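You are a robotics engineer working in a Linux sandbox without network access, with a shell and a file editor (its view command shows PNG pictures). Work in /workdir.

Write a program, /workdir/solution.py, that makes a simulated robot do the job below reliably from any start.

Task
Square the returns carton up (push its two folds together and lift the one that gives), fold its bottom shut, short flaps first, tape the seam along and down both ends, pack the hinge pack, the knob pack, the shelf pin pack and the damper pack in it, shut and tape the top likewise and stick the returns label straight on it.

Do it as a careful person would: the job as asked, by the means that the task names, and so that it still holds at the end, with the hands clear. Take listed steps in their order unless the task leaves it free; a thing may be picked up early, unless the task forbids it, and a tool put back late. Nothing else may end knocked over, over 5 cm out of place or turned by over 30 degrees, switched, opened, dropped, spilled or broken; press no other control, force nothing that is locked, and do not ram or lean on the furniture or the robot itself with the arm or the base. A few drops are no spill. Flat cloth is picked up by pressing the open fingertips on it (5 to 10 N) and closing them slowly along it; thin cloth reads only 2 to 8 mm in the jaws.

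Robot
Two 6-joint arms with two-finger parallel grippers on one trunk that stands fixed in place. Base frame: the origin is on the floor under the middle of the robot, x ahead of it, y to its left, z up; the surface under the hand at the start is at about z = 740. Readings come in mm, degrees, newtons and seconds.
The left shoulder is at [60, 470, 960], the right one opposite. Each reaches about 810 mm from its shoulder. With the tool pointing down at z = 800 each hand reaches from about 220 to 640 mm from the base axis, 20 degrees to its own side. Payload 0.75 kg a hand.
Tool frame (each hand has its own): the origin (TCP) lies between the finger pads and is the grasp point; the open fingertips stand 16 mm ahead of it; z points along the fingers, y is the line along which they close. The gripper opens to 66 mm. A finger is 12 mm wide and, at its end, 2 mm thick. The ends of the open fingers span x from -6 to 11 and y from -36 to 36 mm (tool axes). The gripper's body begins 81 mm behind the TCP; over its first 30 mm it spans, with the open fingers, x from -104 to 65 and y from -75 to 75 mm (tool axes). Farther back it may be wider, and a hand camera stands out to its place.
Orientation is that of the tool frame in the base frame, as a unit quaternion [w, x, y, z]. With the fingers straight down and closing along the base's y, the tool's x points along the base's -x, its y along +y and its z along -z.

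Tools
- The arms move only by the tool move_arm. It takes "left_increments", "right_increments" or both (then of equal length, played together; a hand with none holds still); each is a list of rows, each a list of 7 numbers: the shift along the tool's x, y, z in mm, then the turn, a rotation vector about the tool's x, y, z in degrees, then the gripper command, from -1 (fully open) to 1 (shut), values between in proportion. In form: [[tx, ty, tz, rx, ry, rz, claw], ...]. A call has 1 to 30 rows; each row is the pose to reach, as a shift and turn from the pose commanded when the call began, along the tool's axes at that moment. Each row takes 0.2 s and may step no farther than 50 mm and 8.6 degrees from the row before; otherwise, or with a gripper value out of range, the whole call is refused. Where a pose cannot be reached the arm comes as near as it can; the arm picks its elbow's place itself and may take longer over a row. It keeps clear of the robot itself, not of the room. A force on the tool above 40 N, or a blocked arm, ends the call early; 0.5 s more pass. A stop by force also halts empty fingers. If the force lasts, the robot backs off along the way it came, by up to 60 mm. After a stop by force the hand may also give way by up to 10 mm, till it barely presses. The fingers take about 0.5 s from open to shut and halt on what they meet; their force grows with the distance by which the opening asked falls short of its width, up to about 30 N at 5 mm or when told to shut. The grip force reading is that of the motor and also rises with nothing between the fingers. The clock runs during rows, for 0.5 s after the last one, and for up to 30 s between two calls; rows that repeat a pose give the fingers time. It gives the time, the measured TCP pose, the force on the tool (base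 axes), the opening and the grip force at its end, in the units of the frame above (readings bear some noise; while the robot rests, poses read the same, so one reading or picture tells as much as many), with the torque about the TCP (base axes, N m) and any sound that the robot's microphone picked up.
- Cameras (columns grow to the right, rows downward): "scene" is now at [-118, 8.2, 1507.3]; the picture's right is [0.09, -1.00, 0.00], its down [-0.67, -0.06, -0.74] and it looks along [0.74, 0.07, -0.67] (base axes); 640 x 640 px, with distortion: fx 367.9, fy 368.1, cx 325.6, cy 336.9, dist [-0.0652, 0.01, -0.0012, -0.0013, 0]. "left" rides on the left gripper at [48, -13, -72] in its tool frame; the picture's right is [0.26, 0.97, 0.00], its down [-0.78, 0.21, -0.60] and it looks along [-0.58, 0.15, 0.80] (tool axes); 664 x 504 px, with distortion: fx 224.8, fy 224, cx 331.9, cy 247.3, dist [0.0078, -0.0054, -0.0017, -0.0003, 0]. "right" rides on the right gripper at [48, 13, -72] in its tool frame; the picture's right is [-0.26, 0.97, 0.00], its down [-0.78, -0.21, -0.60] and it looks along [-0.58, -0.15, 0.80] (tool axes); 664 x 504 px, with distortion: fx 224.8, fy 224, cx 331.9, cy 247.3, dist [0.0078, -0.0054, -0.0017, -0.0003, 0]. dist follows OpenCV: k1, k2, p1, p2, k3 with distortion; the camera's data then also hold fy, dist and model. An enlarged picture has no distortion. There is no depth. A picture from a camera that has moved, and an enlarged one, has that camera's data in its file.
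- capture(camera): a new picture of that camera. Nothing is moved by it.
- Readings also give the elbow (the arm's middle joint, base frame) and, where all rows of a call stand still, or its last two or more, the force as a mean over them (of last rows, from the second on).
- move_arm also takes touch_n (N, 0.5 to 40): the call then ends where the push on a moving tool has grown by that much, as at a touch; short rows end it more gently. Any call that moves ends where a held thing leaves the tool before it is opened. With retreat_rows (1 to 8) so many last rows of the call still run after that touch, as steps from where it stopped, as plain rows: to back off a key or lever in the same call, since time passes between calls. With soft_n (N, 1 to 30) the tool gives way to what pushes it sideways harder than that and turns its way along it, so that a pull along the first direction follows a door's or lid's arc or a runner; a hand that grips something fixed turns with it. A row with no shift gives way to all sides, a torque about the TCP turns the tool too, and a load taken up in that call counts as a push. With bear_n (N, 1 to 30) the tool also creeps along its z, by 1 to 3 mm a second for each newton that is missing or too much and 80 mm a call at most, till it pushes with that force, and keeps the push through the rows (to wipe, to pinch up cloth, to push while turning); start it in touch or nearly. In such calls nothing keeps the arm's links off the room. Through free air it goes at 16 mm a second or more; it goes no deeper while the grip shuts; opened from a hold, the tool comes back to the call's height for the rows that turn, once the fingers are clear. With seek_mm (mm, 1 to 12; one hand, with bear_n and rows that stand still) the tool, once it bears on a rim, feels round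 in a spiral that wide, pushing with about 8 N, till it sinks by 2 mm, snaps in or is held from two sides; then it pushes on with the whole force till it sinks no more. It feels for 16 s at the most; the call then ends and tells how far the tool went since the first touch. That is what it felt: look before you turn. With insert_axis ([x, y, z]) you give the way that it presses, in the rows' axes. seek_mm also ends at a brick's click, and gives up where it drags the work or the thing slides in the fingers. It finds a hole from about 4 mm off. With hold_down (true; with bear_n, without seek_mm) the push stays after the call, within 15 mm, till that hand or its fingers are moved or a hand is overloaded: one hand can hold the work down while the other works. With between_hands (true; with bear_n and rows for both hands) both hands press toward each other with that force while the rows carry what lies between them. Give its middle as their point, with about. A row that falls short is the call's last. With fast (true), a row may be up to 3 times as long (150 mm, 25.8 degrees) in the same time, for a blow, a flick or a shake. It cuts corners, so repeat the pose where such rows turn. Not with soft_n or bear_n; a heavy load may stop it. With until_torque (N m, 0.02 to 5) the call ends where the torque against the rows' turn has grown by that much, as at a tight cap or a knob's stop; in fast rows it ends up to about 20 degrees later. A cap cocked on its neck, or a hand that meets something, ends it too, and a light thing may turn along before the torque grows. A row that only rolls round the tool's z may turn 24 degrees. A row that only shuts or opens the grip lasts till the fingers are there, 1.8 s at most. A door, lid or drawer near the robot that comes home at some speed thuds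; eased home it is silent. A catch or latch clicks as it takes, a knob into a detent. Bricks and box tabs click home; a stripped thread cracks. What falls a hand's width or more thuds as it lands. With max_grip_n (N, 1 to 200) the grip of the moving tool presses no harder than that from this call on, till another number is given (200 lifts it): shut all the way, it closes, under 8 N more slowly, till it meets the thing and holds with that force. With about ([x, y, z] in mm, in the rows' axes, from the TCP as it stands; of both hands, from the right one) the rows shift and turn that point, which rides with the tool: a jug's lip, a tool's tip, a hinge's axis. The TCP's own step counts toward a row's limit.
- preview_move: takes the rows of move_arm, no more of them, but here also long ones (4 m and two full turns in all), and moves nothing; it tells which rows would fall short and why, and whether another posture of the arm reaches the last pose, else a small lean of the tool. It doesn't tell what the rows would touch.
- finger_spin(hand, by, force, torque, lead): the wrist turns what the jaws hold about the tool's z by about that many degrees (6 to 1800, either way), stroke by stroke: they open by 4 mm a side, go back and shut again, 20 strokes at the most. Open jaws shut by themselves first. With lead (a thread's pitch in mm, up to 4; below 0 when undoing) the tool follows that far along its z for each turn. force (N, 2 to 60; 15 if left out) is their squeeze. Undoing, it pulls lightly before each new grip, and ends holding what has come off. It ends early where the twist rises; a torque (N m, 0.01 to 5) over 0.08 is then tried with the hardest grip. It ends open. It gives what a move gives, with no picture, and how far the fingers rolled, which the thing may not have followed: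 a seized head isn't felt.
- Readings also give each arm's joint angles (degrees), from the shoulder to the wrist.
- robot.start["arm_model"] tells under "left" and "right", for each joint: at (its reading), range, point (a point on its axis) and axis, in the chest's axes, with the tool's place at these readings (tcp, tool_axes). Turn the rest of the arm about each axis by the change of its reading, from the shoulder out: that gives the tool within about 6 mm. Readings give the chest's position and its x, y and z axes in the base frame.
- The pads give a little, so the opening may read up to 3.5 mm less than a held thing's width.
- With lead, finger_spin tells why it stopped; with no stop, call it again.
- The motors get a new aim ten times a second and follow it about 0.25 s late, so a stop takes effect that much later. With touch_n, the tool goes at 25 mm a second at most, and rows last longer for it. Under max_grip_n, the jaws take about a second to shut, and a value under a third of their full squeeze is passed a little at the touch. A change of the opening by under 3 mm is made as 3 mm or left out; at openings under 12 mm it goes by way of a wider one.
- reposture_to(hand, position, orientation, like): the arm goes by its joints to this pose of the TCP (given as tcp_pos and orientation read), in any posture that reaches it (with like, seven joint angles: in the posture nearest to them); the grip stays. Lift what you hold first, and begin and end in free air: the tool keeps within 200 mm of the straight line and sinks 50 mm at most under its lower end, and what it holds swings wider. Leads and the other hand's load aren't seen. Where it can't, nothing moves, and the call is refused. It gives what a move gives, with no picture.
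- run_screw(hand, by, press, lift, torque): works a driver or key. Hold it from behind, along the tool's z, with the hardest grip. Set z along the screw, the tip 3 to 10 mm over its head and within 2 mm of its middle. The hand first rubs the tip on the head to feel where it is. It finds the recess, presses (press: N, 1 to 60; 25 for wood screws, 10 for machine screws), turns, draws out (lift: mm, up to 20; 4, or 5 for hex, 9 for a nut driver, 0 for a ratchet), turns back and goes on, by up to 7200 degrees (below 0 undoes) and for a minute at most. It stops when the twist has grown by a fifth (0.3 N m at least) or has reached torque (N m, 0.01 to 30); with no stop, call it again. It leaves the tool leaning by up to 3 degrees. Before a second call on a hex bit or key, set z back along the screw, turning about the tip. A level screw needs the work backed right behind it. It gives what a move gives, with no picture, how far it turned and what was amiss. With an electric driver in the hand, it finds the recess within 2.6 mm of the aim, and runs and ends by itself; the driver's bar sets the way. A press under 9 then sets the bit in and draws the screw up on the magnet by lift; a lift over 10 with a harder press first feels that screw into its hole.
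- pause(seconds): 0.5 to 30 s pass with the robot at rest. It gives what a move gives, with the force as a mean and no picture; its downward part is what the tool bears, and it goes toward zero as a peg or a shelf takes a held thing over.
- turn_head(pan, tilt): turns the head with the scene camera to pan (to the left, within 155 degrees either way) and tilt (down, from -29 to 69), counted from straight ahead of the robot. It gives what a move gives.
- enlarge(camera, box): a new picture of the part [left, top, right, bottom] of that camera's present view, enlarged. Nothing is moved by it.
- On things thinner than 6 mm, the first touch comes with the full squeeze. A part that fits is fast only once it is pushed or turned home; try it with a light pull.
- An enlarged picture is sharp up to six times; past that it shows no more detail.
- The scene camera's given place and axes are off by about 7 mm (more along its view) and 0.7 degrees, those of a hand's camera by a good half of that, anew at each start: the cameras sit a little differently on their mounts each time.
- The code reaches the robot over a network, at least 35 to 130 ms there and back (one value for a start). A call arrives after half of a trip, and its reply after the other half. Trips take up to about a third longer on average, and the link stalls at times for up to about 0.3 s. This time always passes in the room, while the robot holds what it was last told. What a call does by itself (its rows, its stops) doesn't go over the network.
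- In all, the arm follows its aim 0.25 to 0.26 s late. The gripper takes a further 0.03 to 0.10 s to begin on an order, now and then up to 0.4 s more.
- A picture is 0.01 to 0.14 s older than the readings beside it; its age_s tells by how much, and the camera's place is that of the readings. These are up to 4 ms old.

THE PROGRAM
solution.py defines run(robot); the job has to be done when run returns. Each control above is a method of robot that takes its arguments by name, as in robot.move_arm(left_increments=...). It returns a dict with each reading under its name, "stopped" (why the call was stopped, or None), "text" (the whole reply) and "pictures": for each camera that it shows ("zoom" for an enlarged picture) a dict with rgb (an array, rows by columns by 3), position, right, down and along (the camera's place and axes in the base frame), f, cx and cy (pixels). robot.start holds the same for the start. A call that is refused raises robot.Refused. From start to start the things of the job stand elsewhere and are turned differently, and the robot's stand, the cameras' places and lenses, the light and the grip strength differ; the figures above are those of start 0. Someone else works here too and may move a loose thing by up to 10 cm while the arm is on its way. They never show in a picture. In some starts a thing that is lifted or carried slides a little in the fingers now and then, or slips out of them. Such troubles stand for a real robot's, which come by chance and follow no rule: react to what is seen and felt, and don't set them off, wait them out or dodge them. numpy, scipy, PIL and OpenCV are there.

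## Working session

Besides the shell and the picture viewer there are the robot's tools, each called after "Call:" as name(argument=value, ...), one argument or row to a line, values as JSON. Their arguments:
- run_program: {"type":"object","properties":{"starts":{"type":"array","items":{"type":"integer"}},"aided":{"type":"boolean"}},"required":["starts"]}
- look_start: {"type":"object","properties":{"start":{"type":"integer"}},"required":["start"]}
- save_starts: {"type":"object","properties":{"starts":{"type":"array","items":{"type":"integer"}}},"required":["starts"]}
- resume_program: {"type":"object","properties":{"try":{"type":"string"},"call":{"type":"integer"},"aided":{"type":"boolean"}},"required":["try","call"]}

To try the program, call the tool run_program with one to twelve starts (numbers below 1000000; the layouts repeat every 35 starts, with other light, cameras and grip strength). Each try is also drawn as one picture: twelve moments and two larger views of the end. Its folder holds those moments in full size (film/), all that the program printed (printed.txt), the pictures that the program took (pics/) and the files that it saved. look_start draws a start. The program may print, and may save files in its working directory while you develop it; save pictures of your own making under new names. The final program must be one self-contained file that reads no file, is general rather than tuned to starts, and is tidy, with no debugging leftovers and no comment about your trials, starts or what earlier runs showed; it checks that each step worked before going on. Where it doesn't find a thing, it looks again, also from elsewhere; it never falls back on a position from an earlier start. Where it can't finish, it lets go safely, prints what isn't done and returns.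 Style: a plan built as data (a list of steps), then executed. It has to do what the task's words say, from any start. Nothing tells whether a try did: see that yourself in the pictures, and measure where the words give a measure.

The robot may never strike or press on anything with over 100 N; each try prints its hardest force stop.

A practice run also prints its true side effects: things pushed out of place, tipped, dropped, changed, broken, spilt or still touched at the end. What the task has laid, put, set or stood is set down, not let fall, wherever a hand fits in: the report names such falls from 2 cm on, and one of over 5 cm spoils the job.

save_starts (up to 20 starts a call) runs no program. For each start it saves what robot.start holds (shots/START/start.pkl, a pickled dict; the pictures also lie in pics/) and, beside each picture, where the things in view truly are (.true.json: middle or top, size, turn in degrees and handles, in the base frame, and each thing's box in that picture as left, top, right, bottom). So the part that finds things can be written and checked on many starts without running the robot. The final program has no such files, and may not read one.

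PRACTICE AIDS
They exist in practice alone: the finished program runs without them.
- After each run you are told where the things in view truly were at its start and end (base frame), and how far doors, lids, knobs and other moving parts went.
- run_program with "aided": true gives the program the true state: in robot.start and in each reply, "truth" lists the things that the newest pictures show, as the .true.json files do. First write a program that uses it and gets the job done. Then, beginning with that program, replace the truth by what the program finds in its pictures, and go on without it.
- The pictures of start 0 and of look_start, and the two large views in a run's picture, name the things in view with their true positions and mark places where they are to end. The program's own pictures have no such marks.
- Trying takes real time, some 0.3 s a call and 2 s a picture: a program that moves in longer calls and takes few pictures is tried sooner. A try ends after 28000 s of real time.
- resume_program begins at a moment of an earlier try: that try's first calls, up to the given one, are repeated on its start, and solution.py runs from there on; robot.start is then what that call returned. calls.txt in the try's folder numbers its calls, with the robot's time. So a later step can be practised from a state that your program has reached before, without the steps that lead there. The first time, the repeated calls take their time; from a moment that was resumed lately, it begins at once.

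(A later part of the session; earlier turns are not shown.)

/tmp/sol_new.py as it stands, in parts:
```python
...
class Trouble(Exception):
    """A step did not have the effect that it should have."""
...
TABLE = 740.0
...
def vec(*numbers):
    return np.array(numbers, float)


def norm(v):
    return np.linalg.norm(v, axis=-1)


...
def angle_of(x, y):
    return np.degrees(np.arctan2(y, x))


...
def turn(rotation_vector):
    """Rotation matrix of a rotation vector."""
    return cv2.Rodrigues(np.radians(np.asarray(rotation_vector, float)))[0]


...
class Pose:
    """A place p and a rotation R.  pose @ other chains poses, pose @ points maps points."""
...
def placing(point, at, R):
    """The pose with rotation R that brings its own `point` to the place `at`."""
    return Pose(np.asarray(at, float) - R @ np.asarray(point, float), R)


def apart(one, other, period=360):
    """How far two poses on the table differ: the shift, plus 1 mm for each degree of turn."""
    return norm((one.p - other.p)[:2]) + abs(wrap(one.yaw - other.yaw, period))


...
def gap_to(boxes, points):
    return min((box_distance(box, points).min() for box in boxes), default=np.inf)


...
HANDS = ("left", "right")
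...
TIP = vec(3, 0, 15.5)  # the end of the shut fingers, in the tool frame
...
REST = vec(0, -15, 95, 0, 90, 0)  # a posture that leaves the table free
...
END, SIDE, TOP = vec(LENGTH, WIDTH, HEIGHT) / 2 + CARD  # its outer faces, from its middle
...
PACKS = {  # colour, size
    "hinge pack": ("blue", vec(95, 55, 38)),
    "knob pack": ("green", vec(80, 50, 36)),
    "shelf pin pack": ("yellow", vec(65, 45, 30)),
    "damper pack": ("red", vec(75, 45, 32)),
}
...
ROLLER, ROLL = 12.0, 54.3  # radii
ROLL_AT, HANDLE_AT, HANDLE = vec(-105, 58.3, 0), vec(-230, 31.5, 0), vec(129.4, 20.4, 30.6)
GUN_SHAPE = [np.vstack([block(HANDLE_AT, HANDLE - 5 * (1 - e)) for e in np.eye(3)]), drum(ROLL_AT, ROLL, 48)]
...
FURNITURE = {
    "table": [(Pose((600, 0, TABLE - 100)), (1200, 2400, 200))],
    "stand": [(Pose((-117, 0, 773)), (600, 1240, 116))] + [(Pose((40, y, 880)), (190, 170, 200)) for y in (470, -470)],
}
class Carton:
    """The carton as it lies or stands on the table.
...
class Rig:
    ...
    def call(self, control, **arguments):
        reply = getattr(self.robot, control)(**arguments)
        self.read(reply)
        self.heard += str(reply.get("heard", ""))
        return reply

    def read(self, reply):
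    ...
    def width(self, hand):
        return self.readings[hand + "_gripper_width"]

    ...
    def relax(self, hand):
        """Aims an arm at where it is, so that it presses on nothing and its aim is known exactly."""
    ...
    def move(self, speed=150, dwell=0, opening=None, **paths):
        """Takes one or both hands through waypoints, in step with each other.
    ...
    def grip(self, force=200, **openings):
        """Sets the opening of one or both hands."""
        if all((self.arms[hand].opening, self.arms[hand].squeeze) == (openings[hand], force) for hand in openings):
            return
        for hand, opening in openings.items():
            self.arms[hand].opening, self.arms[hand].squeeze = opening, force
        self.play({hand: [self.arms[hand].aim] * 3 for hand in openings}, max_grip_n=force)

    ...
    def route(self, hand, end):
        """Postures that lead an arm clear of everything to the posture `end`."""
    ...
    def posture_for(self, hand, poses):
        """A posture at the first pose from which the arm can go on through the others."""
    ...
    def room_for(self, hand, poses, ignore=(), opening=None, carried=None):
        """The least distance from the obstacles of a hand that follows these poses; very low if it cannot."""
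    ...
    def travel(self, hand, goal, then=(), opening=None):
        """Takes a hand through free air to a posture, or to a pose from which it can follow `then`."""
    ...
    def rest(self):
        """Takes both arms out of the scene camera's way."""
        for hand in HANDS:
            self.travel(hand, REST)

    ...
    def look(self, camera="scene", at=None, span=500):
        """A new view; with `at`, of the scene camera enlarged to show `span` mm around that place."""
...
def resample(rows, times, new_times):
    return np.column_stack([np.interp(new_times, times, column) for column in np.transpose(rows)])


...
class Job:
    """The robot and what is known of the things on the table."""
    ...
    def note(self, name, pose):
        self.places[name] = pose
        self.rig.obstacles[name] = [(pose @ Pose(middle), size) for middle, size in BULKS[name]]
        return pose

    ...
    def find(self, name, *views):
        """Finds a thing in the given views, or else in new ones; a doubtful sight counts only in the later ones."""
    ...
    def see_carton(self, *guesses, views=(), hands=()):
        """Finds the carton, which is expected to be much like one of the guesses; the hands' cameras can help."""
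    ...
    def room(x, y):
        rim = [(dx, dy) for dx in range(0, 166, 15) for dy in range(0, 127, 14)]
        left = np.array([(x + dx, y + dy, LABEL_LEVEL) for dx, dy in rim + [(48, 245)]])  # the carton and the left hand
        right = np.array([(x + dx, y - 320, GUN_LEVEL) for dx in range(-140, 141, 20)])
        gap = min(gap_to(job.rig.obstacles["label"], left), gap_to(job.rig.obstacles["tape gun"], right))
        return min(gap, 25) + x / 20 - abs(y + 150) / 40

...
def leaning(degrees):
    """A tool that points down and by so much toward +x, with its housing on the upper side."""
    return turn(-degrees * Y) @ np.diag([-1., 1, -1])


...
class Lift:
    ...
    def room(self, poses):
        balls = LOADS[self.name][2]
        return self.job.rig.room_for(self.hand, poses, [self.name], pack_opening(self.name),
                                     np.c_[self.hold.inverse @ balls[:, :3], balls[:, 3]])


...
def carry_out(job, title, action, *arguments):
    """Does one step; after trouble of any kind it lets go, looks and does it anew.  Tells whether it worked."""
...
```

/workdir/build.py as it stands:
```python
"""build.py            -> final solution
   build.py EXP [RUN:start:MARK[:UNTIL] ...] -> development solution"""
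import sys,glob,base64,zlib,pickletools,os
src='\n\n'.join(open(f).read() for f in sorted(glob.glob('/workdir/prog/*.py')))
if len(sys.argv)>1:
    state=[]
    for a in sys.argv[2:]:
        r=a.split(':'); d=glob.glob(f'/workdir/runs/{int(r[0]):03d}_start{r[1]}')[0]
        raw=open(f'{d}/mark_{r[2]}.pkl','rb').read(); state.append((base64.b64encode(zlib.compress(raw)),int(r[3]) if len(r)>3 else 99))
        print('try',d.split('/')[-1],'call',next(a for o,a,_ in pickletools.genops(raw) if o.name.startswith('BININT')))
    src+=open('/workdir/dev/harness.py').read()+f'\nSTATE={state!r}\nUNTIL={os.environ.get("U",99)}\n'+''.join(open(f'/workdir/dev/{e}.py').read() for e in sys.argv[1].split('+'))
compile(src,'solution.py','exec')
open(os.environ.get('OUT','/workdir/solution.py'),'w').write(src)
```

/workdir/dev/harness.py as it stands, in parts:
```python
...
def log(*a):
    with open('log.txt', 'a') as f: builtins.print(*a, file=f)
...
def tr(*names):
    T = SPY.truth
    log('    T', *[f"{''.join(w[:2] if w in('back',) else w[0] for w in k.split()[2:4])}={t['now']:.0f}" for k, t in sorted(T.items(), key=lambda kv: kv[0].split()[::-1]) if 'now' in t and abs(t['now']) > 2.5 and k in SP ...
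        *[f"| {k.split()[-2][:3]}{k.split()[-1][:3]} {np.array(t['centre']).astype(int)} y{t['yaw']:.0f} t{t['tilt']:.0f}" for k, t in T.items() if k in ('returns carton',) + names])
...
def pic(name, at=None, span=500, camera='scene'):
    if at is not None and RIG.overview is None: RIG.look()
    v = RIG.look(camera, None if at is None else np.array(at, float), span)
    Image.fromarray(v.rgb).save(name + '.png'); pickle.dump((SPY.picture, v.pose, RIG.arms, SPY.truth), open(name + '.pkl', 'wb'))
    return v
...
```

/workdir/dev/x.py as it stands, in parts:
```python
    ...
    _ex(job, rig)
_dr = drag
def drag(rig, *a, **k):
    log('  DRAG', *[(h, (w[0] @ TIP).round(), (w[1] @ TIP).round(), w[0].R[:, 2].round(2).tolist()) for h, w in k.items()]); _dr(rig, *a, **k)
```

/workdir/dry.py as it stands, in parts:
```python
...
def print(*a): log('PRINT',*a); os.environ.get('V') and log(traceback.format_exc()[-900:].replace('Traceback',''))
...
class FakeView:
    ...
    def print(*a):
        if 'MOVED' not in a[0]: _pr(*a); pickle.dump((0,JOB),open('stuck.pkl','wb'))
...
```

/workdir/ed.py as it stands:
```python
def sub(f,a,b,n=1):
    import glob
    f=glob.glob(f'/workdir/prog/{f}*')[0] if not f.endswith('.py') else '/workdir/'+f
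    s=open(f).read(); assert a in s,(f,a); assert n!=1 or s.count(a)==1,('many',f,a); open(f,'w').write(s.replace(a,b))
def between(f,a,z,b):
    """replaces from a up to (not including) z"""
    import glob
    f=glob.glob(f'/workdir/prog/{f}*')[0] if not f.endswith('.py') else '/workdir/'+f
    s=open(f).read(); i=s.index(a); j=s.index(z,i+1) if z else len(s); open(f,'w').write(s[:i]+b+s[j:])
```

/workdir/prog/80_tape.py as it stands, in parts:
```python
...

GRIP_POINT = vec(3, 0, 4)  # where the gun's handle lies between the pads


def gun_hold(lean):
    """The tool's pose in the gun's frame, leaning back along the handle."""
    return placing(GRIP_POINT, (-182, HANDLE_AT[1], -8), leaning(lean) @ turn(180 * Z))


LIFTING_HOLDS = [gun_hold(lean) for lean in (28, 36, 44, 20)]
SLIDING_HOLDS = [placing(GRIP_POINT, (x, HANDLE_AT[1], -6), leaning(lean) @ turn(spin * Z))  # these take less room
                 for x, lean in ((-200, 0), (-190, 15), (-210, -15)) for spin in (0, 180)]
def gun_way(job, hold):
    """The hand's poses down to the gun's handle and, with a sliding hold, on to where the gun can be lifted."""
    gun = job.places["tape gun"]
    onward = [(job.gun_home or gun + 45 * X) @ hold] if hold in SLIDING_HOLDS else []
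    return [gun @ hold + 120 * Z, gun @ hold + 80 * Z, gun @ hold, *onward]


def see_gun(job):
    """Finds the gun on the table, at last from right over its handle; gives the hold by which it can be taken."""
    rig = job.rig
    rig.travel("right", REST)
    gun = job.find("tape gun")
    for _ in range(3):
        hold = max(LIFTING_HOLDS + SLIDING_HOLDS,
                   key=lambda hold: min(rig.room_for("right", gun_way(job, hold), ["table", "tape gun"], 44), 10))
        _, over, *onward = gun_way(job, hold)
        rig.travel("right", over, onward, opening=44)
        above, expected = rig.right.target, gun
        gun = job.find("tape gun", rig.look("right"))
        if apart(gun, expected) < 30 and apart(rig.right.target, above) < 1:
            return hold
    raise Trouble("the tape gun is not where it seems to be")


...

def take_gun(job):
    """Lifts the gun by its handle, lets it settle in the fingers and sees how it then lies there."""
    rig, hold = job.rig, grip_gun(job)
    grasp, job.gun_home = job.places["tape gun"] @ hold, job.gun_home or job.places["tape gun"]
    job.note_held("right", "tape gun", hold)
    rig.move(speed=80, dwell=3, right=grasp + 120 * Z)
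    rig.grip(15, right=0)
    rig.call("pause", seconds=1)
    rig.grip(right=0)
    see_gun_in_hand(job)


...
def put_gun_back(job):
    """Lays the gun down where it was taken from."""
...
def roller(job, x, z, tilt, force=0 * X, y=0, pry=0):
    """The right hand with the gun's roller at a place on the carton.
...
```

```bash
cd /workdir && grep -n "^def take_stations" -A22 prog/*.py; grep -n "^def from_end" -A6 prog/*.py; sed -n 164,200p runs/093_start302/calls.txt | tr '\n' ';'; echo; grep -l "out of reach" runs/0[6-9]*/printed.txt | while read f; do echo $f; grep "out of reach" $f | sort | uniq -c | cut -c1-140; done
```

```text
prog/60_carry.py:17:def take_stations(job, way):
prog/60_carry.py-18-    """Brings each hand through free air to the first of its waypoints at the carton."""
prog/60_carry.py-19-    for hand, end in ENDS.items():
prog/60_carry.py-20-        first, *rest = way(end)
prog/60_carry.py-21-        job.rig.travel(hand, first, rest)
prog/60_carry.py-22-    job.check_carton()
prog/60_carry.py-23-
prog/60_carry.py-24-
prog/60_carry.py-25-def leaning(degrees):
prog/60_carry.py-26-    """A tool that points down and by so much toward +x, with its housing on the upper side."""
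prog/60_carry.py-27-    return turn(-degrees * Y) @ np.diag([-1., 1, -1])
prog/60_carry.py-28-
prog/60_carry.py-29-
prog/60_carry.py-30-def in_order(cost, *choices):
prog/60_carry.py-31-    """All combinations of the choices, the cheapest first."""
prog/60_carry.py-32-    return sorted(product(*choices), key=lambda choice: cost(*choice))
prog/60_carry.py-33-
prog/60_carry.py-34-
prog/60_carry.py-35-def pack_opening(name):
prog/60_carry.py-36-    """How far the fingers open to take or leave a pack."""
prog/60_carry.py-37-    return min(PACKS[name][1][1] + 16, OPEN)
prog/60_carry.py-38-
prog/60_carry.py-39-
prog/70_carton.py:8:def from_end(end, pitch, roll=0):
prog/70_carton.py-9-    """A tool that comes from one end of the carton, pointing down by `pitch`; with no roll its housing is below."""
prog/70_carton.py-10-    up = vec(-end * sin(pitch), 0, cos(pitch))
prog/70_carton.py-11-    return axes((-end * cos(pitch), 0, -sin(pitch)), x=up * cos(roll) - Y * sin(roll))
prog/70_carton.py-12-
prog/70_carton.py-13-
prog/70_carton.py-14-class Squaring:
164 389.2 s move_arm;165 394.9 s pause;166 398.1 s move_arm;167 398.3 s enlarge;168 398.6 s capture;169 398.8 s capture;170 399.3 s enlarge;171 401.3 s move_arm;172 405.4 s move_arm;173 409.4 s move_arm;174 413.6 s move_arm;175 414.4 s reposture_to;176 415.4 s reposture_to;177 417.2 s move_arm;178 421.2 s move_arm;179 425.3 s move_arm;180 426.1 s reposture_to;181 429.6 s move_arm;182 430.4 s reposture_to;183 430.6 s enlarge;184 431.7 s enlarge;185 432.1 s enlarge;186 432.3 s enlarge;187 432.5 s enlarge;188 432.7 s enlarge;189 432.9 s enlarge;190 437.4 s move_arm;191 441.5 s move_arm;192 447.4 s move_arm;193 447.5 s enlarge;194 449.6 s move_arm;195 452.9 s move_arm;196 454.7 s move_arm;197 454.9 s enlarge;198 455.4 s capture;199 455.6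 s capture;200 460.8 s move_arm;
runs/061_start19/printed.txt
      4 pack the shelf pin pack: a move ended early (left hand out of reach, approached as far as the arm can)
runs/080_start226/printed.txt
      1 turn the top's seam toward the tape gun: a move ended early (right hand out of reach, approached as far as the arm can)
runs/093_start302/printed.txt
      1 turn the bottom's seam toward the tape gun: a move ended early (right hand out of reach, approached as far as the arm can)
runs/093_start303/printed.txt
      7 tape the top: a move ended early (right hand out of reach, approached as far as the arm can)
```

```bash
cd /workdir && cat > dev/r303b.py <<'E'
def experiment(job, rig):
    SPY.n = 461
    for h in HANDS: rig.relax(h)
    rig.right.opening = rig.width('right'); rig.left.opening = rig.width('left')
    job.gun_home = job.places['tape gun']; job.packed = {n: Pose((0, 0, -30)) for n in PACKS}
    job.see_carton(Carton(job.spots['taping'], 92, vec(52, 90, 52, 90), 90))
    _sg = see_gun
    def sg(job):
        h = _sg(job); log('   hold', 'ABCDabcdef'[(LIFTING_HOLDS + SLIDING_HOLDS).index(h)], f"room {rig.room_for('right', gun_way(job, h), ['table', 'tape gun'], 44):.0f}"); return h
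    globals()['see_gun'] = sg
    end, top = END + ROLLER, TOP + ROLLER
    def drop(job, back, share):
        take_gun(job)
        if job.again: return put_gun_back(job)
        arm = rig.right
        if back:
            rig.travel('right', roller(job, -end - 45, 60, 60, y=-170)); pose = job.gun_home @ (gun_hold(35) - 8 * X)
            q = rig.posture_for('right', [pose + 110 * Z, pose])
        else: q = rig.posture_for('right', [roller(job, end + 35, 30, 98), roller(job, 0, top, 75), roller(job, -end, 0, 38)])
        way = np.array([arm.goal, *rig.route('right', q)]); s = np.r_[0, np.cumsum(np.abs(np.diff(way, axis=0)).max(1))]
        rig.move(speed=200, right=list(resample(way, s / s[-1], np.linspace(0, share, 8)[1:])))
        rig.grip(right=60); rig.call('pause', seconds=1.5); rig.grip(right=0); pic(f'drop{back}{share}', (400, -480, 760), 900); tr('red tape gun')
        raise Trouble('DROPPED')
    for back, share in ((0, .02), (0, .25), (0, .5), (1, .8), (1, .6), (1, .4), (0, .75), (1, .2)):
        log(f'--- {back} {share} #{SPY.n}')
        if not carry_out(job, 'drop', drop, back, share): return log('GAVE UP')
    rig.rest(); job.find('tape gun'); tr('red tape gun')
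E
python3 build.py p+r303b 94:303:1
```

```text
try 094_start303 call 40
```

Call:
resume_program(
  try="093_start303",
  call=461,
  aided=true,
)

```text
start 303: the program ran to its end; ended at 1311 s after 169 calls; force stops 0; side effects: none; picture: runs/096_start303/film.png
truly, at the start (base frame, mm): returns carton middle [443.0, -195.0, 742.0], turned -105.0 degrees; hinge pack middle [326.0, 31.0, 759.0], turned -101.0 degrees; returns carton inside top [400.0, -183.0, 828.0], turned -105.0 degrees; knob pack middle [254.0, 218.0, 758.0], turned 4.0 degrees; shelf pin pack middle [414.0, 26.0, 755.0], turned 99.0 degrees; damper pack middle [342.0, 176.0, 756.0], turned -94.0 degrees; returns label middle [495.0, 80.0, 815.0], turned -90.0 degrees; returns carton left bottom flap middle [365.0, -137.0, 749.0], turned to 0.0 degrees (shut 90.0, open 0.0); returns carton front bottom flap middle [352.0, -170.0, 742.0], turned to 0.0 degrees (shut 90.0, open 0.0); returns carton left wall middle [452.0, -161.0, 749.0], turned to 2.0 degrees (shut 90.0, open 0.0); returns carton back bottom flap middle [307.0, -334.0, 752.0], turned to 0.0 degrees (shut 90.0, open 0.0); returns carton back wall middle [398.0, -359.0, 752.0], turned to 178.0 degrees (shut 90.0, open 0.0); label feeder middle [521.0, 80.0, 777.0], turned -90.0 degrees; returns carton left top flap middle [539.0, -185.0, 749.0], turned to 0.0 degrees (shut 90.0, open 0.0); returns carton front top flap middle [533.0, -219.0, 742.0], turned to 0.0 degrees (shut 90.0, open 0.0); returns carton back top flap middle [488.0, -383.0, 752.0], turned to 0.0 degrees (shut 90.0, open 0.0)
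truly, at the end (base frame, mm): returns carton middle [415.0, -66.0, 792.0], turned -35.0 degrees; damper pack middle [413.0, -170.0, 799.0], turned -35.0 degrees; returns label middle [495.0, 80.0, 815.0], turned -90.0 degrees; returns carton back top flap middle [341.0, -184.0, 870.0], turned to 51.9 degrees (shut 90.0, open 0.0); returns carton right top flap middle [432.0, -185.0, 840.0], turned to 88.9 degrees (shut 90.0, open 0.0); returns carton back wall middle [321.0, -212.0, 792.0], turned to 92.2 degrees (shut 90.0, open 0.0); returns carton right wall middle [468.0, -209.0, 792.0], turned to 87.8 degrees (shut 90.0, open 0.0)
truly, parts that move: returns carton left bottom flap turns from 90 (shut) to 0 (open) degrees: 0 at the start, 0 to 0 on the way, 0 at the end; returns carton front bottom flap turns from 90 (shut) to 0 (open) degrees: 0 at the start, 0 to 0 on the way, 0 at the end; returns carton left wall turns from 90 (shut) to 0 (open) degrees: 2 at the start, 2 to 2 on the way, 2 at the end; returns carton back bottom flap turns from 90 (shut) to 0 (open) degrees: 0 at the start, 0 to 90 on the way, 90 at the end; returns carton back wall turns from 90 (shut) to 0 (open) degrees: 178 at the start, 92.2 to 178 on the way, 92.2 at the end; returns carton left top flap turns from 90 (shut) to 0 (open) degrees: 0 at the start, 0 to 0 on the way, 0 at the end; returns carton front top flap turns from 90 (shut) to 0 (open) degrees: 0 at the start, 0 to 0 on the way, 0 at the end; returns carton back top flap turns from 90 (shut) to 0 (open) degrees: 0 at the start, 0 to 51.9 on the way, 51.9 at the end
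drop: DROPPED
drop: DROPPED
drop: DROPPED
drop: the right hand cannot work at [ 629. -664.  763.]
drop: the right hand cannot work at [ 629. -664.  763.]
drop: the right hand cannot work at [ 629. -664.  763.]
drop: the right hand cannot work at [ 629. -664.  763.]
drop: the right hand cannot work at [ 629. -664.  763.]
drop: the right hand cannot work at [ 629. -664.  763.]
drop: the right hand cannot work at [ 629. -664.  763.]
```

```bash
cd /workdir && grep -v "~" runs/096_start303/log.txt | grep -v " carton (" | cut -c1-150 | head -150
```

```text
--- 0 0.02 #464
  #466 tape gun (462,-703,-8) err(-0.8,1.4,-0.0)
  #468 tape gun (464,-703,-8) err(0.6,1.2,-0.1)
   hold a room 29
  #475 tape gun (516,-649,10) err(-0.9,2.2,0.2)
  #478 tape gun (515,-649,10) err(-2.2,3.1,0.1)
   hold A room 28
  #486 hold [-3.7  1.   1.2] [ 0.6  1.1 -0.5] w 21.7 err [-3.3  2.6  0.8] [-3.2  3.6  0.9]
    T | retcar [415 -66 792] y-35 t90 | tapgun [ 344 -671  769] y18 t0
PRINT drop: DROPPED
  #498 tape gun (492,-673,18) err(-1.6,2.2,-0.0)
  #500 tape gun (492,-673,18) err(-1.6,2.2,-0.1)
  #503 tape gun (491,-671,18) err(-2.6,3.5,0.0)
   hold A room 51
  #511 hold [-4.2  1.1  0.9] [ 0.6  1.2 -0.4] w 21.7 err [-3.2  2.6  1. ] [-4.   3.4  0.8]
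--- 0 0.25 #516
  #519 tape gun (515,-648,11) err(-1.3,2.9,0.6)
  #522 tape gun (514,-647,10) err(-2.5,3.8,0.5)
   hold A room 28
  #530 hold [-4.6  1.   0.3] [ 0.7  1.2 -0.5] w 21.7 err [-2.8  2.5  0.9] [-3.6  3.2  1.1]
    T bat=52 rt=89 | retcar [415 -66 792] y-35 t90 | tapgun [ 424 -660  769] y72 t0
PRINT drop: DROPPED
  #541 tape gun (513,-541,72) err(-2.4,0.1,-0.4)
  #543 tape gun (513,-541,72) err(-2.4,0.0,-0.5)
  #545 tape gun (512,-541,71) err(-2.8,0.4,-0.8)
   hold A room 173
  #553 hold [-4.  1.  1.] [ 0.8 -0.1 -0.3] w 21.7 err [-4.9  2.2  0.8] [-5.3  1.4 -0.1]
--- 0 0.5 #558
  #561 tape gun (514,-650,10) err(-1.0,3.1,0.4)
  #564 tape gun (513,-648,10) err(-2.0,4.2,0.4)
   hold A room 29
  #572 hold [-4.2  0.9  1.5] [ 0.7  1.  -0.5] w 21.7 err [-3.   2.7  0.7] [-4.   3.3  1.4]
#574 move_arm: heard: thud
    T rb=90 bat=52 rt=89 | retcar [415 -66 792] y-35 t90 | tapgun [ 625 -616  769] y76 t0
PRINT drop: DROPPED
  #583 tape gun (705,-491,76) err(-2.3,0.0,-0.2)?
  #585 tape gun (706,-491,76) err(-2.1,-0.0,-0.3)?
PRINT drop: the right hand cannot work at [ 629. -664.  763.]
  #590 tape gun (706,-491,76) err(-2.1,-0.0,-0.2)?
  #592 tape gun (706,-491,76) err(-2.1,0.0,-0.2)?
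PRINT drop: the right hand cannot work at [ 629. -664.  763.]
  #597 tape gun (706,-491,76) err(-2.1,0.0,-0.3)?
  #599 tape gun (706,-491,76) err(-2.1,0.0,-0.3)?
PRINT drop: the right hand cannot work at [ 629. -664.  763.]
  #604 tape gun (706,-491,76) err(-2.2,0.0,-0.2)?
  #606 tape gun (706,-491,76) err(-2.1,-0.0,-0.2)?
PRINT drop: the right hand cannot work at [ 629. -664.  763.]
  #611 tape gun (706,-491,76) err(-2.1,-0.0,-0.2)?
  #613 tape gun (706,-491,76) err(-2.1,-0.0,-0.2)?
PRINT drop: the right hand cannot work at [ 629. -664.  763.]
  #618 tape gun (706,-491,76) err(-2.1,-0.0,-0.2)?
  #620 tape gun (706,-491,76) err(-2.2,-0.0,-0.2)?
PRINT drop: the right hand cannot work at [ 629. -664.  763.]
  #624 tape gun (706,-491,76) err(-2.2,0.0,-0.2)?
  #626 tape gun (706,-491,76) err(-2.2,-0.0,-0.2)?
PRINT drop: the right hand cannot work at [ 629. -664.  763.]
  #630 tape gun (706,-491,76) err(-2.2,-0.0,-0.2)?
GAVE UP
```

```bash
cd /workdir && grep -H "left the tool" runs/*/printed.txt | sed 's/runs.//; s/.printed.txt//; s/a move ended early (stopped in//; s/: the held thing.*//' | cut -c1-100; sed -n 1,16p prog/60_carry.py; sed -n 40,175p prog/60_carry.py
```

```text
057_start23:make room for the carton:  row 5 (right hand)
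058_start12:make room for the carton:  row 5 (right hand)
058_start23:make room for the carton:  row 5 (right hand)
061_start1:tape the top:  row 23 (right hand)
061_start2:fold the far long flap of the top over them:  row 10 (left hand)
061_start5:pack the hinge pack:  row 5 (left hand)
061_start5:pack the hinge pack:  row 5 (left hand)
061_start5:pack the hinge pack:  row 6 (left hand)
065_start48:pack the knob pack:  row 5 (left hand)
065_start50:pack the shelf pin pack:  row 5 (left hand)
065_start55:make room for the carton:  row 5 (left hand)
065_start56:make room for the carton:  row 5 (left hand)
065_start56:make room for the carton:  row 5 (right hand)
065_start56:make room for the carton:  row 5 (right hand)
065_start59:pack the knob pack:  row 5 (left hand)
065_start59:pack the knob pack:  row 5 (left hand)
068_start142:make room for the carton:  row 17 (left hand)
068_start144:pack the hinge pack:  row 5 (left hand)
068_start172:pack the shelf pin pack:  row 5 (left hand)
071_start176:pack the hinge pack:  row 5 (left hand)
071_start176:pack the hinge pack:  row 5 (left hand)
071_start176:pack the hinge pack:  row 5 (left hand)
071_start178:tape the bottom:  row 26 (right hand)
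071_start178:tape the top:  row 16 (right hand)
071_start184:tape the bottom:  row 6 (right hand)
071_start184:tape the top:  row 23 (right hand)
071_start187:fold the far long flap of the top over them:  row 10 (left hand)
071_start187:tape the top:  row 8 (right hand)
072_start176:pack the hinge pack:  row 3 (left hand)
077_start180:make room for the carton:  row 5 (left hand)
079_start186:tape the bottom:  row 28 (right hand)
080_start215:fold the far long flap of the top over them:  row 9 (left hand)
080_start225:pack the knob pack:  row 4 (left hand)
081_start245:tape the top:  row 25 (right hand)
081_start248:make room for the carton:  row 5 (left hand)
081_start263:make room for the carton:  row 6 (right hand)
081_start267:pack the hinge pack:  row 5 (left hand)
091_start276:make room for the carton:  row 9 (left hand)
091_start276:tape the bottom:  row 5 (right hand)
091_start278:make room for the carton:  row 9 (right hand)
092_start281:make room for the carton:  row 24 (left hand)
092_start283:pack the hinge pack:  row 5 (left hand)
092_start291:pack the hinge pack:  row 5 (left hand)
093_start272:make room for the carton:  row 5 (left hand)
093_start303:tape the bottom:  row 28 (right hand)
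093_start303:tape the top:  row 10 (right hand)
# ------------------------------------------------------------ carrying packs

ENDS = {"left": -1, "right": 1}  # the end of the carton at which each hand works
PILES = {  # for each pack: where it goes along the carton, and the pack under it
    "hinge pack": (-46, None), "knob pack": (55, None),
    "shelf pin pack": (-40, "hinge pack"), "damper pack": (53, "knob pack"),
}
PACK_GRIP = 15
RAIL_ROOM = np.array([(x, y, -98, 23) for x in (-16, 16) for y in (-55, 55)])  # kept free around the jaws' rail


def both(rig, way, **options):
    """Moves both hands at once; way(end) gives the waypoints for the hand at that end."""
    rig.move(**{hand: way(end) for hand, end in ENDS.items()}, **options)


def feel_level(rig, hand, pose):
    """By how much the fingertips are higher than in this pose when they rest on what is under them."""
    for depth in (2.5, 5, 7.5, 10):
        rig.move(speed=60, dwell=1, **{hand: pose - depth * Z})
        height = (rig.arms[hand].pose @ TIP - pose @ TIP)[2]
        if height > 1.8 - depth:
            return height
    raise Trouble(f"the {hand} hand feels nothing under it")


def drag(rig, opening, force, height=50, **ways):
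    """Slides a thing over the table under the fingertips of one or both hands; each goes from one pose to another."""
    for hand in sorted(set(HANDS) - set(ways)):
        rig.travel(hand, REST)
    slides, exits = {}, {}
    for hand, (touch, end) in ways.items():
        rig.travel(hand, touch + height * Z, [touch, end], opening=opening)
        rig.move(**{hand: touch + 10 * Z})
        level = feel_level(rig, hand, touch) * Z
        pull = force * (.4 * (end.p - touch.p) / max(norm(end.p - touch.p), 20) - Z)
        slides[hand] = [Press(touch + level, -force * Z), Press(end + level, pull)]
        exits[hand] = [end + level, end + (height + 10) * Z]
    rig.move(speed=70, **slides)
    rig.move(speed=100, **exits)


class Lift:
    """A way for a hand to take a pack: the tool's pose in the pack's frame, and the pose it comes from."""

    def __init__(self, job, hand, name, hold, above):
        self.job, self.hand, self.name, self.hold, self.above = job, hand, name, hold, above

    def room(self, poses):
        balls = LOADS[self.name][2]
        return self.job.rig.room_for(self.hand, poses, [self.name], pack_opening(self.name),
                                     np.c_[self.hold.inverse @ balls[:, :3], balls[:, 3]])


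def lifts(job, hand, name):
    """The ways for a hand to take a pack, the plainest first."""
    place, size = job.places[name], PACKS[name][1]
    for flip, lean, offset, slant in in_order(
            lambda flip, lean, offset, slant: abs(lean - 5) + 1.5 * abs(offset) + 9 * slant,
            (0, 180), (-30, -15, 0, 8, 16, 24, 32, 42), (0, -10, 10, -20, 20), (0, 1)):
        hold = placing(3 * X, (offset, 0, size[2] / 2 - 7), turn(flip * Z) @ leaning(lean))
        grasp = place @ hold
        lift = Lift(job, hand, name, hold, grasp + 25 * Z - 60 * grasp.R[:, 2] if slant else grasp + 60 * Z)
        if (job.rig.room_for(hand, [lift.above, grasp], [name], pack_opening(name), RAIL_ROOM) > 3
                and lift.room([grasp + 5 * Z, lift.above]) > 3):
            yield lift


def plan_carry(job, hand, name, goals, height, tilts=(0,)):
    """The plainest way for a hand to take a pack and set it down, from a height, on one of the goals."""
    for lift in lifts(job, hand, name):
        for goal in (goal.slid((0, 0, flip)) for goal in goals for flip in (0, 180)):
            down = goal @ lift.hold
            for over in (down.swung(-tilt * X, goal.p) + (height + tilt) * Z for tilt in tilts):
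                if lift.room([over, down + 30 * Z, down + 8 * Z]) > 6:
                    return lift, goal, over
    return None


def carry(job, lift, goal, over):
    """Takes a pack and sets it down; gives its height, as it may lie on its side."""
    rig, hand, name, hold = job.rig, lift.hand, lift.name, lift.hold
    arm, before, sides = rig.arms[hand], job.places[name], PACKS[name][1][1:]
    rig.travel(other_hand(hand), REST)
    rig.travel(hand, lift.above, [before @ hold], opening=pack_opening(name))
    now = job.find(name, rig.look(hand))
    if apart(before, now, 180) > 16 or apart(arm.target, lift.above) > 1:
        raise Trouble(f"the {name} has been moved")
    rig.move(speed=90, dwell=1, **{hand: before @ hold + (now.p - before.p)})
    rig.grip(PACK_GRIP, **{hand: 0})
    width = rig.width(hand)
    if np.abs(sides - width).min() > 6:
        raise Trouble(f"the fingers have missed the {name}")
    job.note_held(hand, name, hold)
    rig.move(speed=100, **{hand: [arm.target + 8 * Z, lift.above]})
    rig.travel(hand, over, [goal @ hold + 30 * Z, goal @ hold])
    if rig.width(hand) < width - 12:
        raise Trouble(f"the {name} has slipped out")
    set_down(job, hand, goal)
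    return max(sides, key=lambda side: abs(side - width))


def set_down(job, hand, goal):
    """Lowers the held pack on to its goal, lets go and rises again."""
    rig, (name, hold) = job.rig, job.held[hand]
    over, down = rig.arms[hand].target, goal @ hold
    rig.move(speed=110, dwell=1, **{hand: [down + 30 * Z, down + 2 * Z]})
    job.note_empty(hand)
    rig.grip(**{hand: pack_opening(name)})
    job.note(name, goal)
    rig.move(**{hand: [down + 30 * Z, over]})


def footprint(name, pose):
    """Points all over a pack that lies in this pose."""
    return pose @ LOADS[name][2][:, :3]


def work_area(job):
    """The room that the carton and the low parts of the hands will need."""
    return [(job.spots["bench"] + TABLE * Z, (290, 225, 200)), (job.spots["taping"] + TABLE * Z, (310, 240, 200)),
            (job.spots["turning"] @ Pose((100, 0, TABLE)), (560, 380, 200))]


def others_than(job, name):
    """The boxes of everything on and beside the table but this thing."""
    return [box for key, boxes in job.rig.obstacles.items() if key not in (name, "table", *job.packed) for box in boxes]


def free_places(job, name, xs, ys, yaws, area=()):
    """Poses for a pack that are well clear of all else, and outside an area."""
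    others = others_than(job, name)
    places = (Pose((x, y, TABLE + PACKS[name][1][2] / 2), turn(yaw * Z)) for y, x, yaw in product(ys, xs, yaws))
    return [pose for pose in places
            if gap_to(area, footprint(name, pose)) > 6 and gap_to(others, footprint(name, pose)) > 17]


def plan_drag(job, name):
    """A way to slide a pack that cannot be gripped toward the left arm: the hand, and its first and last pose."""
    rig, place, others = job.rig, job.places[name], others_than(job, name)
    outline, top = footprint(name, place), place.p + (PACKS[name][1][2] / 2 + 3) * Z

    def touching(short, aside, hand, lean, shift=0 * X):
        heading = turn((angle_of(*(top - rig.arms[hand].shoulder)[:2]) + aside) * Z)
        return placing(TIP, top + shift - short * heading @ X, heading @ leaning(lean))

    shorts = rig.chance.permutation((0, 12)) if job.again else (0, 12)  # how far before the pack's middle to touch it
    touches = [touch for touch in product(shorts, (0, 35, -35), HANDS, (30, 40, 15, 0, 45, 50, 55))
               if rig.room_for(touch[2], [touching(*touch) + up * Z for up in (50, 0)], [name], 22) > 5]
    shifts = [length * vec(cos(way), sin(way), 0) for length in (35, 60, 120, 180, 240) for way in range(0, 360, 12)]
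    toward = vec(390, 200) + job.again * rig.chance.normal(size=2) * 50
```

```bash
cd /workdir && grep -n "^def find_on_table" -A48 prog/20_vision.py; grep -n reposture runs/093_start303/calls.txt | head -8 | tr '\n' ';'; sed -n 192,215p runs/093_start303/calls.txt | tr '\n' ';'
```

```text
175:def find_on_table(view, shape, colour, rest, yaws, seed=None, anchor=(0, 0, 0), sign=None, last=None, sure=.6):
176-    """The pose of a thing that lies as `rest` does, but anywhere on the table; None if it isn't seen.
177-
178-    Each patch of the colour `seed` is tried as the place of the thing's point `anchor`.
179-    sign(view, pose) has to hold for the pose that is found.  `last` is where the thing was last seen;
180-    anywhere else, shape and patch have to overlap by the share `sure`.
181-    """
182-    def refined(guess, wide):
183-        return guess.slid(fit_outlines(lambda x: [(view, moved(guess.slid(x), shape), colour)], (40, 40, 30),
184-                                       (wide, wide, wide // 2, 4, 3))[0])
185-
186-    if last:
187-        pose = refined(last, 30)
188-        if view.agreement(moved(pose, shape), colour) > .86:
189-            return pose
190-        last = pose if apart(pose, last, 180) < 35 else last
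191-    dark, best = view.mask("dark") > .5, (.6, None)
192-    patches = view.blobs(colour, convex=len(shape) == 1)
193-    for blob in view.blobs(seed) if seed else patches:
194-        place = view.on_level(np.argwhere(blob).mean(0)[::-1], (rest @ anchor)[2])[0]
195-        if not (100 < place[0] < 800 and -900 < place[1] < 700):
196-            continue
197-        guesses = [placing(anchor, place, turn(yaw * Z) @ rest.R) for yaw in yaws] + [last] * bool(last)
198-        shadows = [view.silhouette(moved(guess, shape)) for guess in guesses]
199-        if not .15 < blob.sum() / max(shadows[0].sum(), 1) < 2.5:
200-            continue
201-
202-        def overlap(shadow):
203-            seen = np.any([blob] + [p for p in patches if (p & shadow).sum() > .5 * p.sum()], axis=0)
204-            return (shadow & seen).sum() / ((shadow | seen).sum() - .7 * (shadow & dark & ~seen).sum())
205-
206-        pose = refined(guesses[np.argmax([overlap(shadow) for shadow in shadows])],
207-                       int(np.clip(np.sqrt(blob.sum()) / 5, 6, 40)))
208-        score = overlap(view.silhouette(moved(pose, shape)))
209-        if (score > best[0] and (score > sure or last and apart(pose, last, 180) < 15)
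210-                and (not sign or sign(view, pose))):
211-            best = score, pose
212-    return best[1]
1:1 1.3 s reposture_to;2:2 2.1 s reposture_to;245:245 566.6 s reposture_to;246:246 567.5 s reposture_to;248:248 572.9 s reposture_to;251:251 581.5 s reposture_to;455:455 1053.5 s reposture_to;456:456 1054.4 s reposture_to;192 456.2 s move_arm;193 460.2 s move_arm;194 460.2 s capture;195 462.5 s move_arm;196 464.1 s move_arm;197 467.3 s move_arm;198 468.6 s move_arm;199 470.1 s pause;200 471.4 s move_arm;201 471.4 s enlarge;202 471.6 s capture;203 471.8 s enlarge;204 476.5 s move_arm;205 476.6 s enlarge;206 479.7 s move_arm;207 484.3 s move_arm;208 488.9 s move_arm;209 490.1 s move_arm;210 492.0 s move_arm;211 492.0 s enlarge;212 492.2 s capture;213 493.8 s move_arm;214 495.6 s move_arm;215 498.1 s move_arm;
```

```bash
cd /workdir && cp prog/80_tape.py old/80_tape_sliding.py && cp old/prog_091/80_tape.py prog/80_tape.py && python3 - <<'E'
from ed import *
between('80','def see_gun(job):','def take_gun(job):','''def roomiest(rig, choices, way):
    """The first choice with which the right hand's way to the gun is clear, or else the clearest; and its room."""
    rooms = [min(rig.room_for("right", way(choice), ["table", "tape gun"], 44), 10) for choice in choices]
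    return choices[np.argmax(rooms)], max(rooms)


def best_hold(rig, gun):
    """The hold by which the gun is best lifted from this pose, and the room that it leaves."""
    return roomiest(rig, [gun_hold(lean) for lean in (28, 36, 44, 20)], lambda hold: [gun @ hold + 120 * Z, gun @ hold])


def free_gun(job):
    """Finds the gun; where its handle cannot be gripped, the fingertips first slide it into the open by its roll."""
    rig = job.rig
    for _ in range(4):
        rig.travel("right", REST)
        gun = job.find("tape gun")
        if best_hold(rig, gun)[1] > 3:
            return gun
        top = gun @ (ROLL_AT + 24 * Z)
        shift, heading = (GUN_SPACE - top) * (1, 1, 0), angle_of(*(top - rig.right.shoulder)[:2])
        touches = [placing(TIP, top, turn((heading + aside) * Z) @ leaning(lean))
                   for aside in (0, 35, -35) for lean in (0, 15, 30, 40, 50, 60, -15)]
        ways = [(touch, touch + shift * min(length / norm(shift), 1)) for length in (120, 50) for touch in touches]
        drag(rig, 44, 9, right=roomiest(rig, ways, lambda way: [way[0] + 50 * Z, *way, way[1] + 60 * Z])[0])
    raise Trouble("the tape gun's handle cannot be got at")


def see_gun(job):
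    """Finds the gun on the table, at last from right over its handle; gives the hold by which it can be taken."""
    rig, gun = job.rig, free_gun(job)
    for _ in range(3):
        hold = best_hold(rig, gun)[0]
        rig.travel("right", gun @ hold + 80 * Z, [gun @ hold], opening=44)
        above, expected = rig.right.target, gun
        gun = job.find("tape gun", rig.look("right"))
        if apart(gun, expected) < 30 and apart(rig.right.target, above) < 1:
            return hold
    raise Trouble("the tape gun is not where it seems to be")


''')
sub('80','''lies between the pads
''','''lies between the pads
GUN_SPACE = vec(460, -620, TABLE)  # with its roll about here, the right hand can grip the gun however it is turned
''')
s=open('dev/r303b.py').read()
a=s.index("    _sg = see_gun"); b=s.index("    end, top =")
s=s[:a]+'''    _dr = drag
    def dr(rig, *a, **k): w = k['right']; log('   DRAG', w[0].p, w[1].p, w[0].R[:, 2]); _dr(rig, *a, **k)
    globals()['drag'] = dr
'''+s[b:]
s=s.replace("((0, .02), (0, .25), (0, .5), (1, .8), (1, .6), (1, .4), (0, .75), (1, .2))","((0, .5), (1, .8), (1, .6), (0, .38), (1, .4), (0, .62), (0, .75), (1, .2))")
open('dev/r303b.py','w').write(s)
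E
OUT=/tmp/sol_new.py python3 build.py; cat > /tmp/q.py <<'E'
import json,glob,sys,pickle
sys.path.insert(0,'/tmp')
import numpy as np
import sol_new
from sol_new import *
class R: start=pickle.load(open(sorted(glob.glob('/workdir/shots/*/start.pkl'))[0],'rb'))
job=Job(R); rig=job.rig; rig.reserve=8
G=lambda x,y,a: Pose((x,y,769),turn(a*Z))@Pose((141.5,-50,0))
rig.travel=lambda *a,**k:0; job.find=lambda n:job.places[n]
N=[0]
def drag(rig,o,f,right):
    if rig.room_for('right',[right[0]+50*Z,*right,right[1]+60*Z],['table','tape gun'],44)<0: raise Trouble
    N[0]+=1; job.note('tape gun',job.places['tape gun']+(right[1].p-right[0].p))
sol_new.drag=drag
for a in (-150,-70,-40,-8,40,76,110,180):
    out=[]
    for x in (300,375,450,550,625,690):
        s=''
        for y in (-780,-680,-635,-585,-520,-380):
            job.note('tape gun',G(x,y,a)); N[0]=0
            if gap_to(FURNITURE['stand'],job.places['tape gun']@np.vstack(GUN_SHAPE))<0: s+='#'; continue
            try: free_gun(job); s+=str(N[0])
            except Trouble: s+='-'
        out.append(s)
    print(f'{a:5d}',*out)
E
time python3 /tmp/q.py; python3 build.py p+r303b 94:303:1
```

```text
 -150 000000 000000 000000 111111 211112 222222
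  -70 000000 000000 000000 000000 000000 -00001
  -40 0##### 010000 100000 100000 000000 000000
   -8 001### 000010 000010 000010 000110 000120
   40 000011 000000 000000 000000 100000 111100
   76 000000 000000 000000 110000 211110 222111
  110 000000 000000 100000 111100 221121 222222
  180 000000 000000 100000 211111 221122 322223
try 094_start303 call 40
real	0m31.195s
user	0m30.295s
sys	0m0.173s
```

Call:
resume_program(
  try="093_start303",
  call=461,
  aided=true,
)

```text
start 303: the program ran to its end; ended at 1614 s after 272 calls; force stops 0; side effects: none; picture: runs/097_start303/film.png
truly, at the start (base frame, mm): returns carton middle [443.0, -195.0, 742.0], turned -105.0 degrees; hinge pack middle [326.0, 31.0, 759.0], turned -101.0 degrees; returns carton inside top [400.0, -183.0, 828.0], turned -105.0 degrees; knob pack middle [254.0, 218.0, 758.0], turned 4.0 degrees; shelf pin pack middle [414.0, 26.0, 755.0], turned 99.0 degrees; damper pack middle [342.0, 176.0, 756.0], turned -94.0 degrees; returns label middle [495.0, 80.0, 815.0], turned -90.0 degrees; returns carton left bottom flap middle [365.0, -137.0, 749.0], turned to 0.0 degrees (shut 90.0, open 0.0); returns carton front bottom flap middle [352.0, -170.0, 742.0], turned to 0.0 degrees (shut 90.0, open 0.0); returns carton left wall middle [452.0, -161.0, 749.0], turned to 2.0 degrees (shut 90.0, open 0.0); returns carton back bottom flap middle [307.0, -334.0, 752.0], turned to 0.0 degrees (shut 90.0, open 0.0); returns carton back wall middle [398.0, -359.0, 752.0], turned to 178.0 degrees (shut 90.0, open 0.0); label feeder middle [521.0, 80.0, 777.0], turned -90.0 degrees; returns carton left top flap middle [539.0, -185.0, 749.0], turned to 0.0 degrees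 (shut 90.0, open 0.0); returns carton front top flap middle [533.0, -219.0, 742.0], turned to 0.0 degrees (shut 90.0, open 0.0); returns carton back top flap middle [488.0, -383.0, 752.0], turned to 0.0 degrees (shut 90.0, open 0.0)
truly, at the end (base frame, mm): returns carton middle [415.0, -66.0, 792.0], turned -35.0 degrees; damper pack middle [413.0, -170.0, 799.0], turned -35.0 degrees; returns label middle [495.0, 80.0, 815.0], turned -90.0 degrees; returns carton back top flap middle [341.0, -184.0, 870.0], turned to 51.9 degrees (shut 90.0, open 0.0); returns carton right top flap middle [432.0, -185.0, 840.0], turned to 88.9 degrees (shut 90.0, open 0.0); returns carton back wall middle [321.0, -212.0, 792.0], turned to 92.2 degrees (shut 90.0, open 0.0); returns carton right wall middle [468.0, -209.0, 792.0], turned to 87.8 degrees (shut 90.0, open 0.0)
truly, parts that move: returns carton left bottom flap turns from 90 (shut) to 0 (open) degrees: 0 at the start, 0 to 0 on the way, 0 at the end; returns carton front bottom flap turns from 90 (shut) to 0 (open) degrees: 0 at the start, 0 to 0 on the way, 0 at the end; returns carton left wall turns from 90 (shut) to 0 (open) degrees: 2 at the start, 2 to 2 on the way, 2 at the end; returns carton back bottom flap turns from 90 (shut) to 0 (open) degrees: 0 at the start, 0 to 0 on the way, 0 at the end; returns carton back wall turns from 90 (shut) to 0 (open) degrees: 178 at the start, 92.2 to 178 on the way, 92.2 at the end; returns carton left top flap turns from 90 (shut) to 0 (open) degrees: 0 at the start, 0 to 0 on the way, 0 at the end; returns carton front top flap turns from 90 (shut) to 0 (open) degrees: 0 at the start, 0 to 51.9 on the way, 51.9 at the end; returns carton back top flap turns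 from 90 (shut) to 0 (open) degrees: 0 at the start, 0 to 51.9 on the way, 51.9 at the end
drop: DROPPED
drop: the tape gun's handle cannot be got at
drop: the tape gun's handle cannot be got at
drop: the tape gun's handle cannot be got at
drop: the tape gun's handle cannot be got at
drop: the tape gun's handle cannot be got at
drop: the tape gun's handle cannot be got at
drop: the tape gun's handle cannot be got at
```

```bash
cd /workdir && grep -v "~" runs/097_start303/log.txt | grep -v " carton (" | grep -v " hold \[" | cut -c1-150 | head -120
```

```text
--- 0 0.5 #464
  #466 tape gun (462,-703,-8) err(-0.8,1.4,-0.0)
   DRAG [ 369.2 -631.7  808.5] [ 462.7 -621.4  808.5] [ 0.  0. -1.]
    !! #470 right near tape gun: -6
  #470 feel right 2.0
    !! #471 right near tape gun: -6
    !! #471 right near tape gun: -1
  #474 tape gun (556,-692,-8) err(-1.1,2.7,0.5)
  #477 tape gun (557,-689,-7) err(-0.3,5.1,1.0)
#487 move_arm: heard: thud
    T rb=90 bat=52 rt=89 | retcar [415 -66 792] y-35 t90 | tapgun [ 633 -606  769] y51 t0
PRINT drop: DROPPED
  #495 tape gun (535,-528,-173) err(-225.5,-0.1,-43.6)?
  #497 tape gun (535,-527,-173) err(-225.4,0.3,-43.8)?
   DRAG [ 635.2 -569.7  803.3] [ 519.  -599.7  803.3] [ 0.9 -0.1 -0.5]
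    !! #500 right near tape gun: -3
    !! #501 right near tape gun: -15
  #501 feel right 8.6
    !! #502 right near tape gun: -15
    !! #502 right near tape gun: -4
  #505 tape gun (540,-530,-173) err(-226.6,3.7,-43.0)?
   DRAG [ 639.3 -573.   803.3] [ 522.5 -600.5  803.3] [ 0.9 -0.2 -0.5]
    !! #507 right near tape gun: -3
    !! #508 right near tape gun: -15
  #508 feel right 8.3
    !! #509 right near tape gun: -15
    !! #509 right near tape gun: -5
  #512 tape gun (544,-533,-173) err(-225.2,3.7,-43.2)?
   DRAG [ 643.4 -576.4  803.3] [ 526.1 -601.3  803.3] [ 0.9 -0.2 -0.5]
    !! #514 right near tape gun: -3
    !! #515 right near tape gun: -15
  #515 feel right 9.0
    !! #516 right near tape gun: -15
    !! #516 right near tape gun: -4
  #519 tape gun (548,-537,-173) err(-225.2,3.1,-43.1)?
   DRAG [ 647.6 -579.7  803.3] [ 529.7 -602.3  803.3] [ 0.9 -0.2 -0.5]
    !! #521 right near tape gun: -3
    !! #522 right near tape gun: -15
  #522 feel right 8.6
    !! #523 right near tape gun: -15
    !! #523 right near tape gun: -4
PRINT drop: the tape gun's handle cannot be got at
  #529 tape gun (552,-539,-174) err(-225.1,3.7,-43.6)?
  #531 tape gun (552,-539,-173) err(-225.2,3.4,-43.4)?
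   DRAG [ 651.3 -583.   803.3] [ 533.  -603.2  803.3] [ 0.9 -0.2 -0.5]
    !! #534 right near tape gun: -3
    !! #535 right near tape gun: -15
  #535 feel right 8.2
    !! #536 right near tape gun: -15
    !! #536 right near tape gun: -5
  #539 tape gun (556,-543,-173) err(-225.2,4.1,-43.4)?
   DRAG [ 655.3 -586.2  803.3] [ 536.7 -604.3  803.3] [ 0.8 -0.2 -0.5]
    !! #541 right near tape gun: -3
    !! #542 right near tape gun: -15
  #542 feel right 8.3
    !! #543 right near tape gun: -15
    !! #543 right near tape gun: -5
  #546 tape gun (560,-545,-174) err(-226.1,7.2,-43.1)?
   DRAG [ 659.2 -589.6  803.3] [ 540.3 -605.4  803.3] [ 0.8 -0.2 -0.5]
    !! #548 right near tape gun: -3
    !! #549 right near tape gun: -15
  #549 feel right 8.5
    !! #550 right near tape gun: -15
    !! #550 right near tape gun: -4
  #553 tape gun (564,-548,-174) err(-226.1,6.8,-42.9)?
   DRAG [ 663.4 -592.7  803.3] [ 544.2 -606.5  803.3] [ 0.8 -0.2 -0.5]
    !! #555 right near tape gun: -3
    !! #556 right near tape gun: -15
  #556 feel right 8.7
    !! #557 right near tape gun: -15
    !! #557 right near tape gun: -4
PRINT drop: the tape gun's handle cannot be got at
  #563 tape gun (792,-558,49) err(-2.4,1.2,-0.2)?
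  #565 tape gun (792,-558,49) err(-2.2,1.1,-0.3)?
   DRAG [ 667.6 -596.   803.3] [ 548.2 -607.7  803.3] [ 0.8 -0.2 -0.5]
    !! #569 right near tape gun: -8
  #569 feel right 8.6
    !! #570 right near tape gun: -8
  #573 tape gun (797,-562,48) err(-1.9,-0.1,-0.6)?
   DRAG [ 671.8 -599.5  803.3] [ 552.2 -609.1  803.3] [ 0.8 -0.2 -0.5]
    !! #576 right near tape gun: -8
  #576 feel right 8.9
    !! #577 right near tape gun: -8
  #580 tape gun (801,-566,48) err(-2.8,0.9,0.0)?
   DRAG [ 675.8 -603.   803.3] [ 556.1 -610.6  803.3] [ 0.8 -0.2 -0.5]
    !! #581 right near leaflet: 2
    !! #582 right near leaflet: 2
    !! #583 right near leaflet: 2
    !! #583 right near tape gun: -8
  #583 feel right 8.3
    !! #584 right near leaflet: 2
    !! #584 right near tape gun: -8
    !! #584 right near leaflet: 2
  #587 tape gun (805,-569,48) err(-2.2,1.9,0.2)?
   DRAG [ 679.6 -606.2  803.3] [ 559.7 -612.   803.3] [ 0.8 -0.2 -0.5]
    !! #588 right near leaflet: -2
    !! #589 right near leaflet: -2
    !! #590 right near leaflet: -2
    !! #590 right near tape gun: -8
  #590 feel right 9.0
    !! #591 right near leaflet: -2
    !! #591 right near tape gun: -8
    !! #591 right near leaflet: -2
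PRINT drop: the tape gun's handle cannot be got at
  #597 tape gun (809,-574,48) err(-1.8,0.3,-0.3)?
  #599 tape gun (809,-574,48) err(-1.9,0.4,-0.3)?
   DRAG [ 683.5 -609.7  803.3] [ 563.6 -613.6  803.3] [ 0.8 -0.2 -0.5]
    !! #601 right near leaflet: -6
    !! #602 right near leaflet: -6
    !! #603 right near leaflet: -6
    !! #603 right near tape gun: -8
  #603 feel right 8.6
    !! #604 right near leaflet: -6
    !! #604 right near tape gun: -8
    !! #604 right near leaflet: -6
  #607 tape gun (813,-578,47) err(-2.9,2.2,0.2)?
   DRAG [ 687.4 -613.2  803.3] [ 567.4 -615.3  803.3] [ 0.8 -0.2 -0.5]
    !! #608 right near leaflet: -10
    !! #609 right near leaflet: -10
    !! #610 right near leaflet: -10
```

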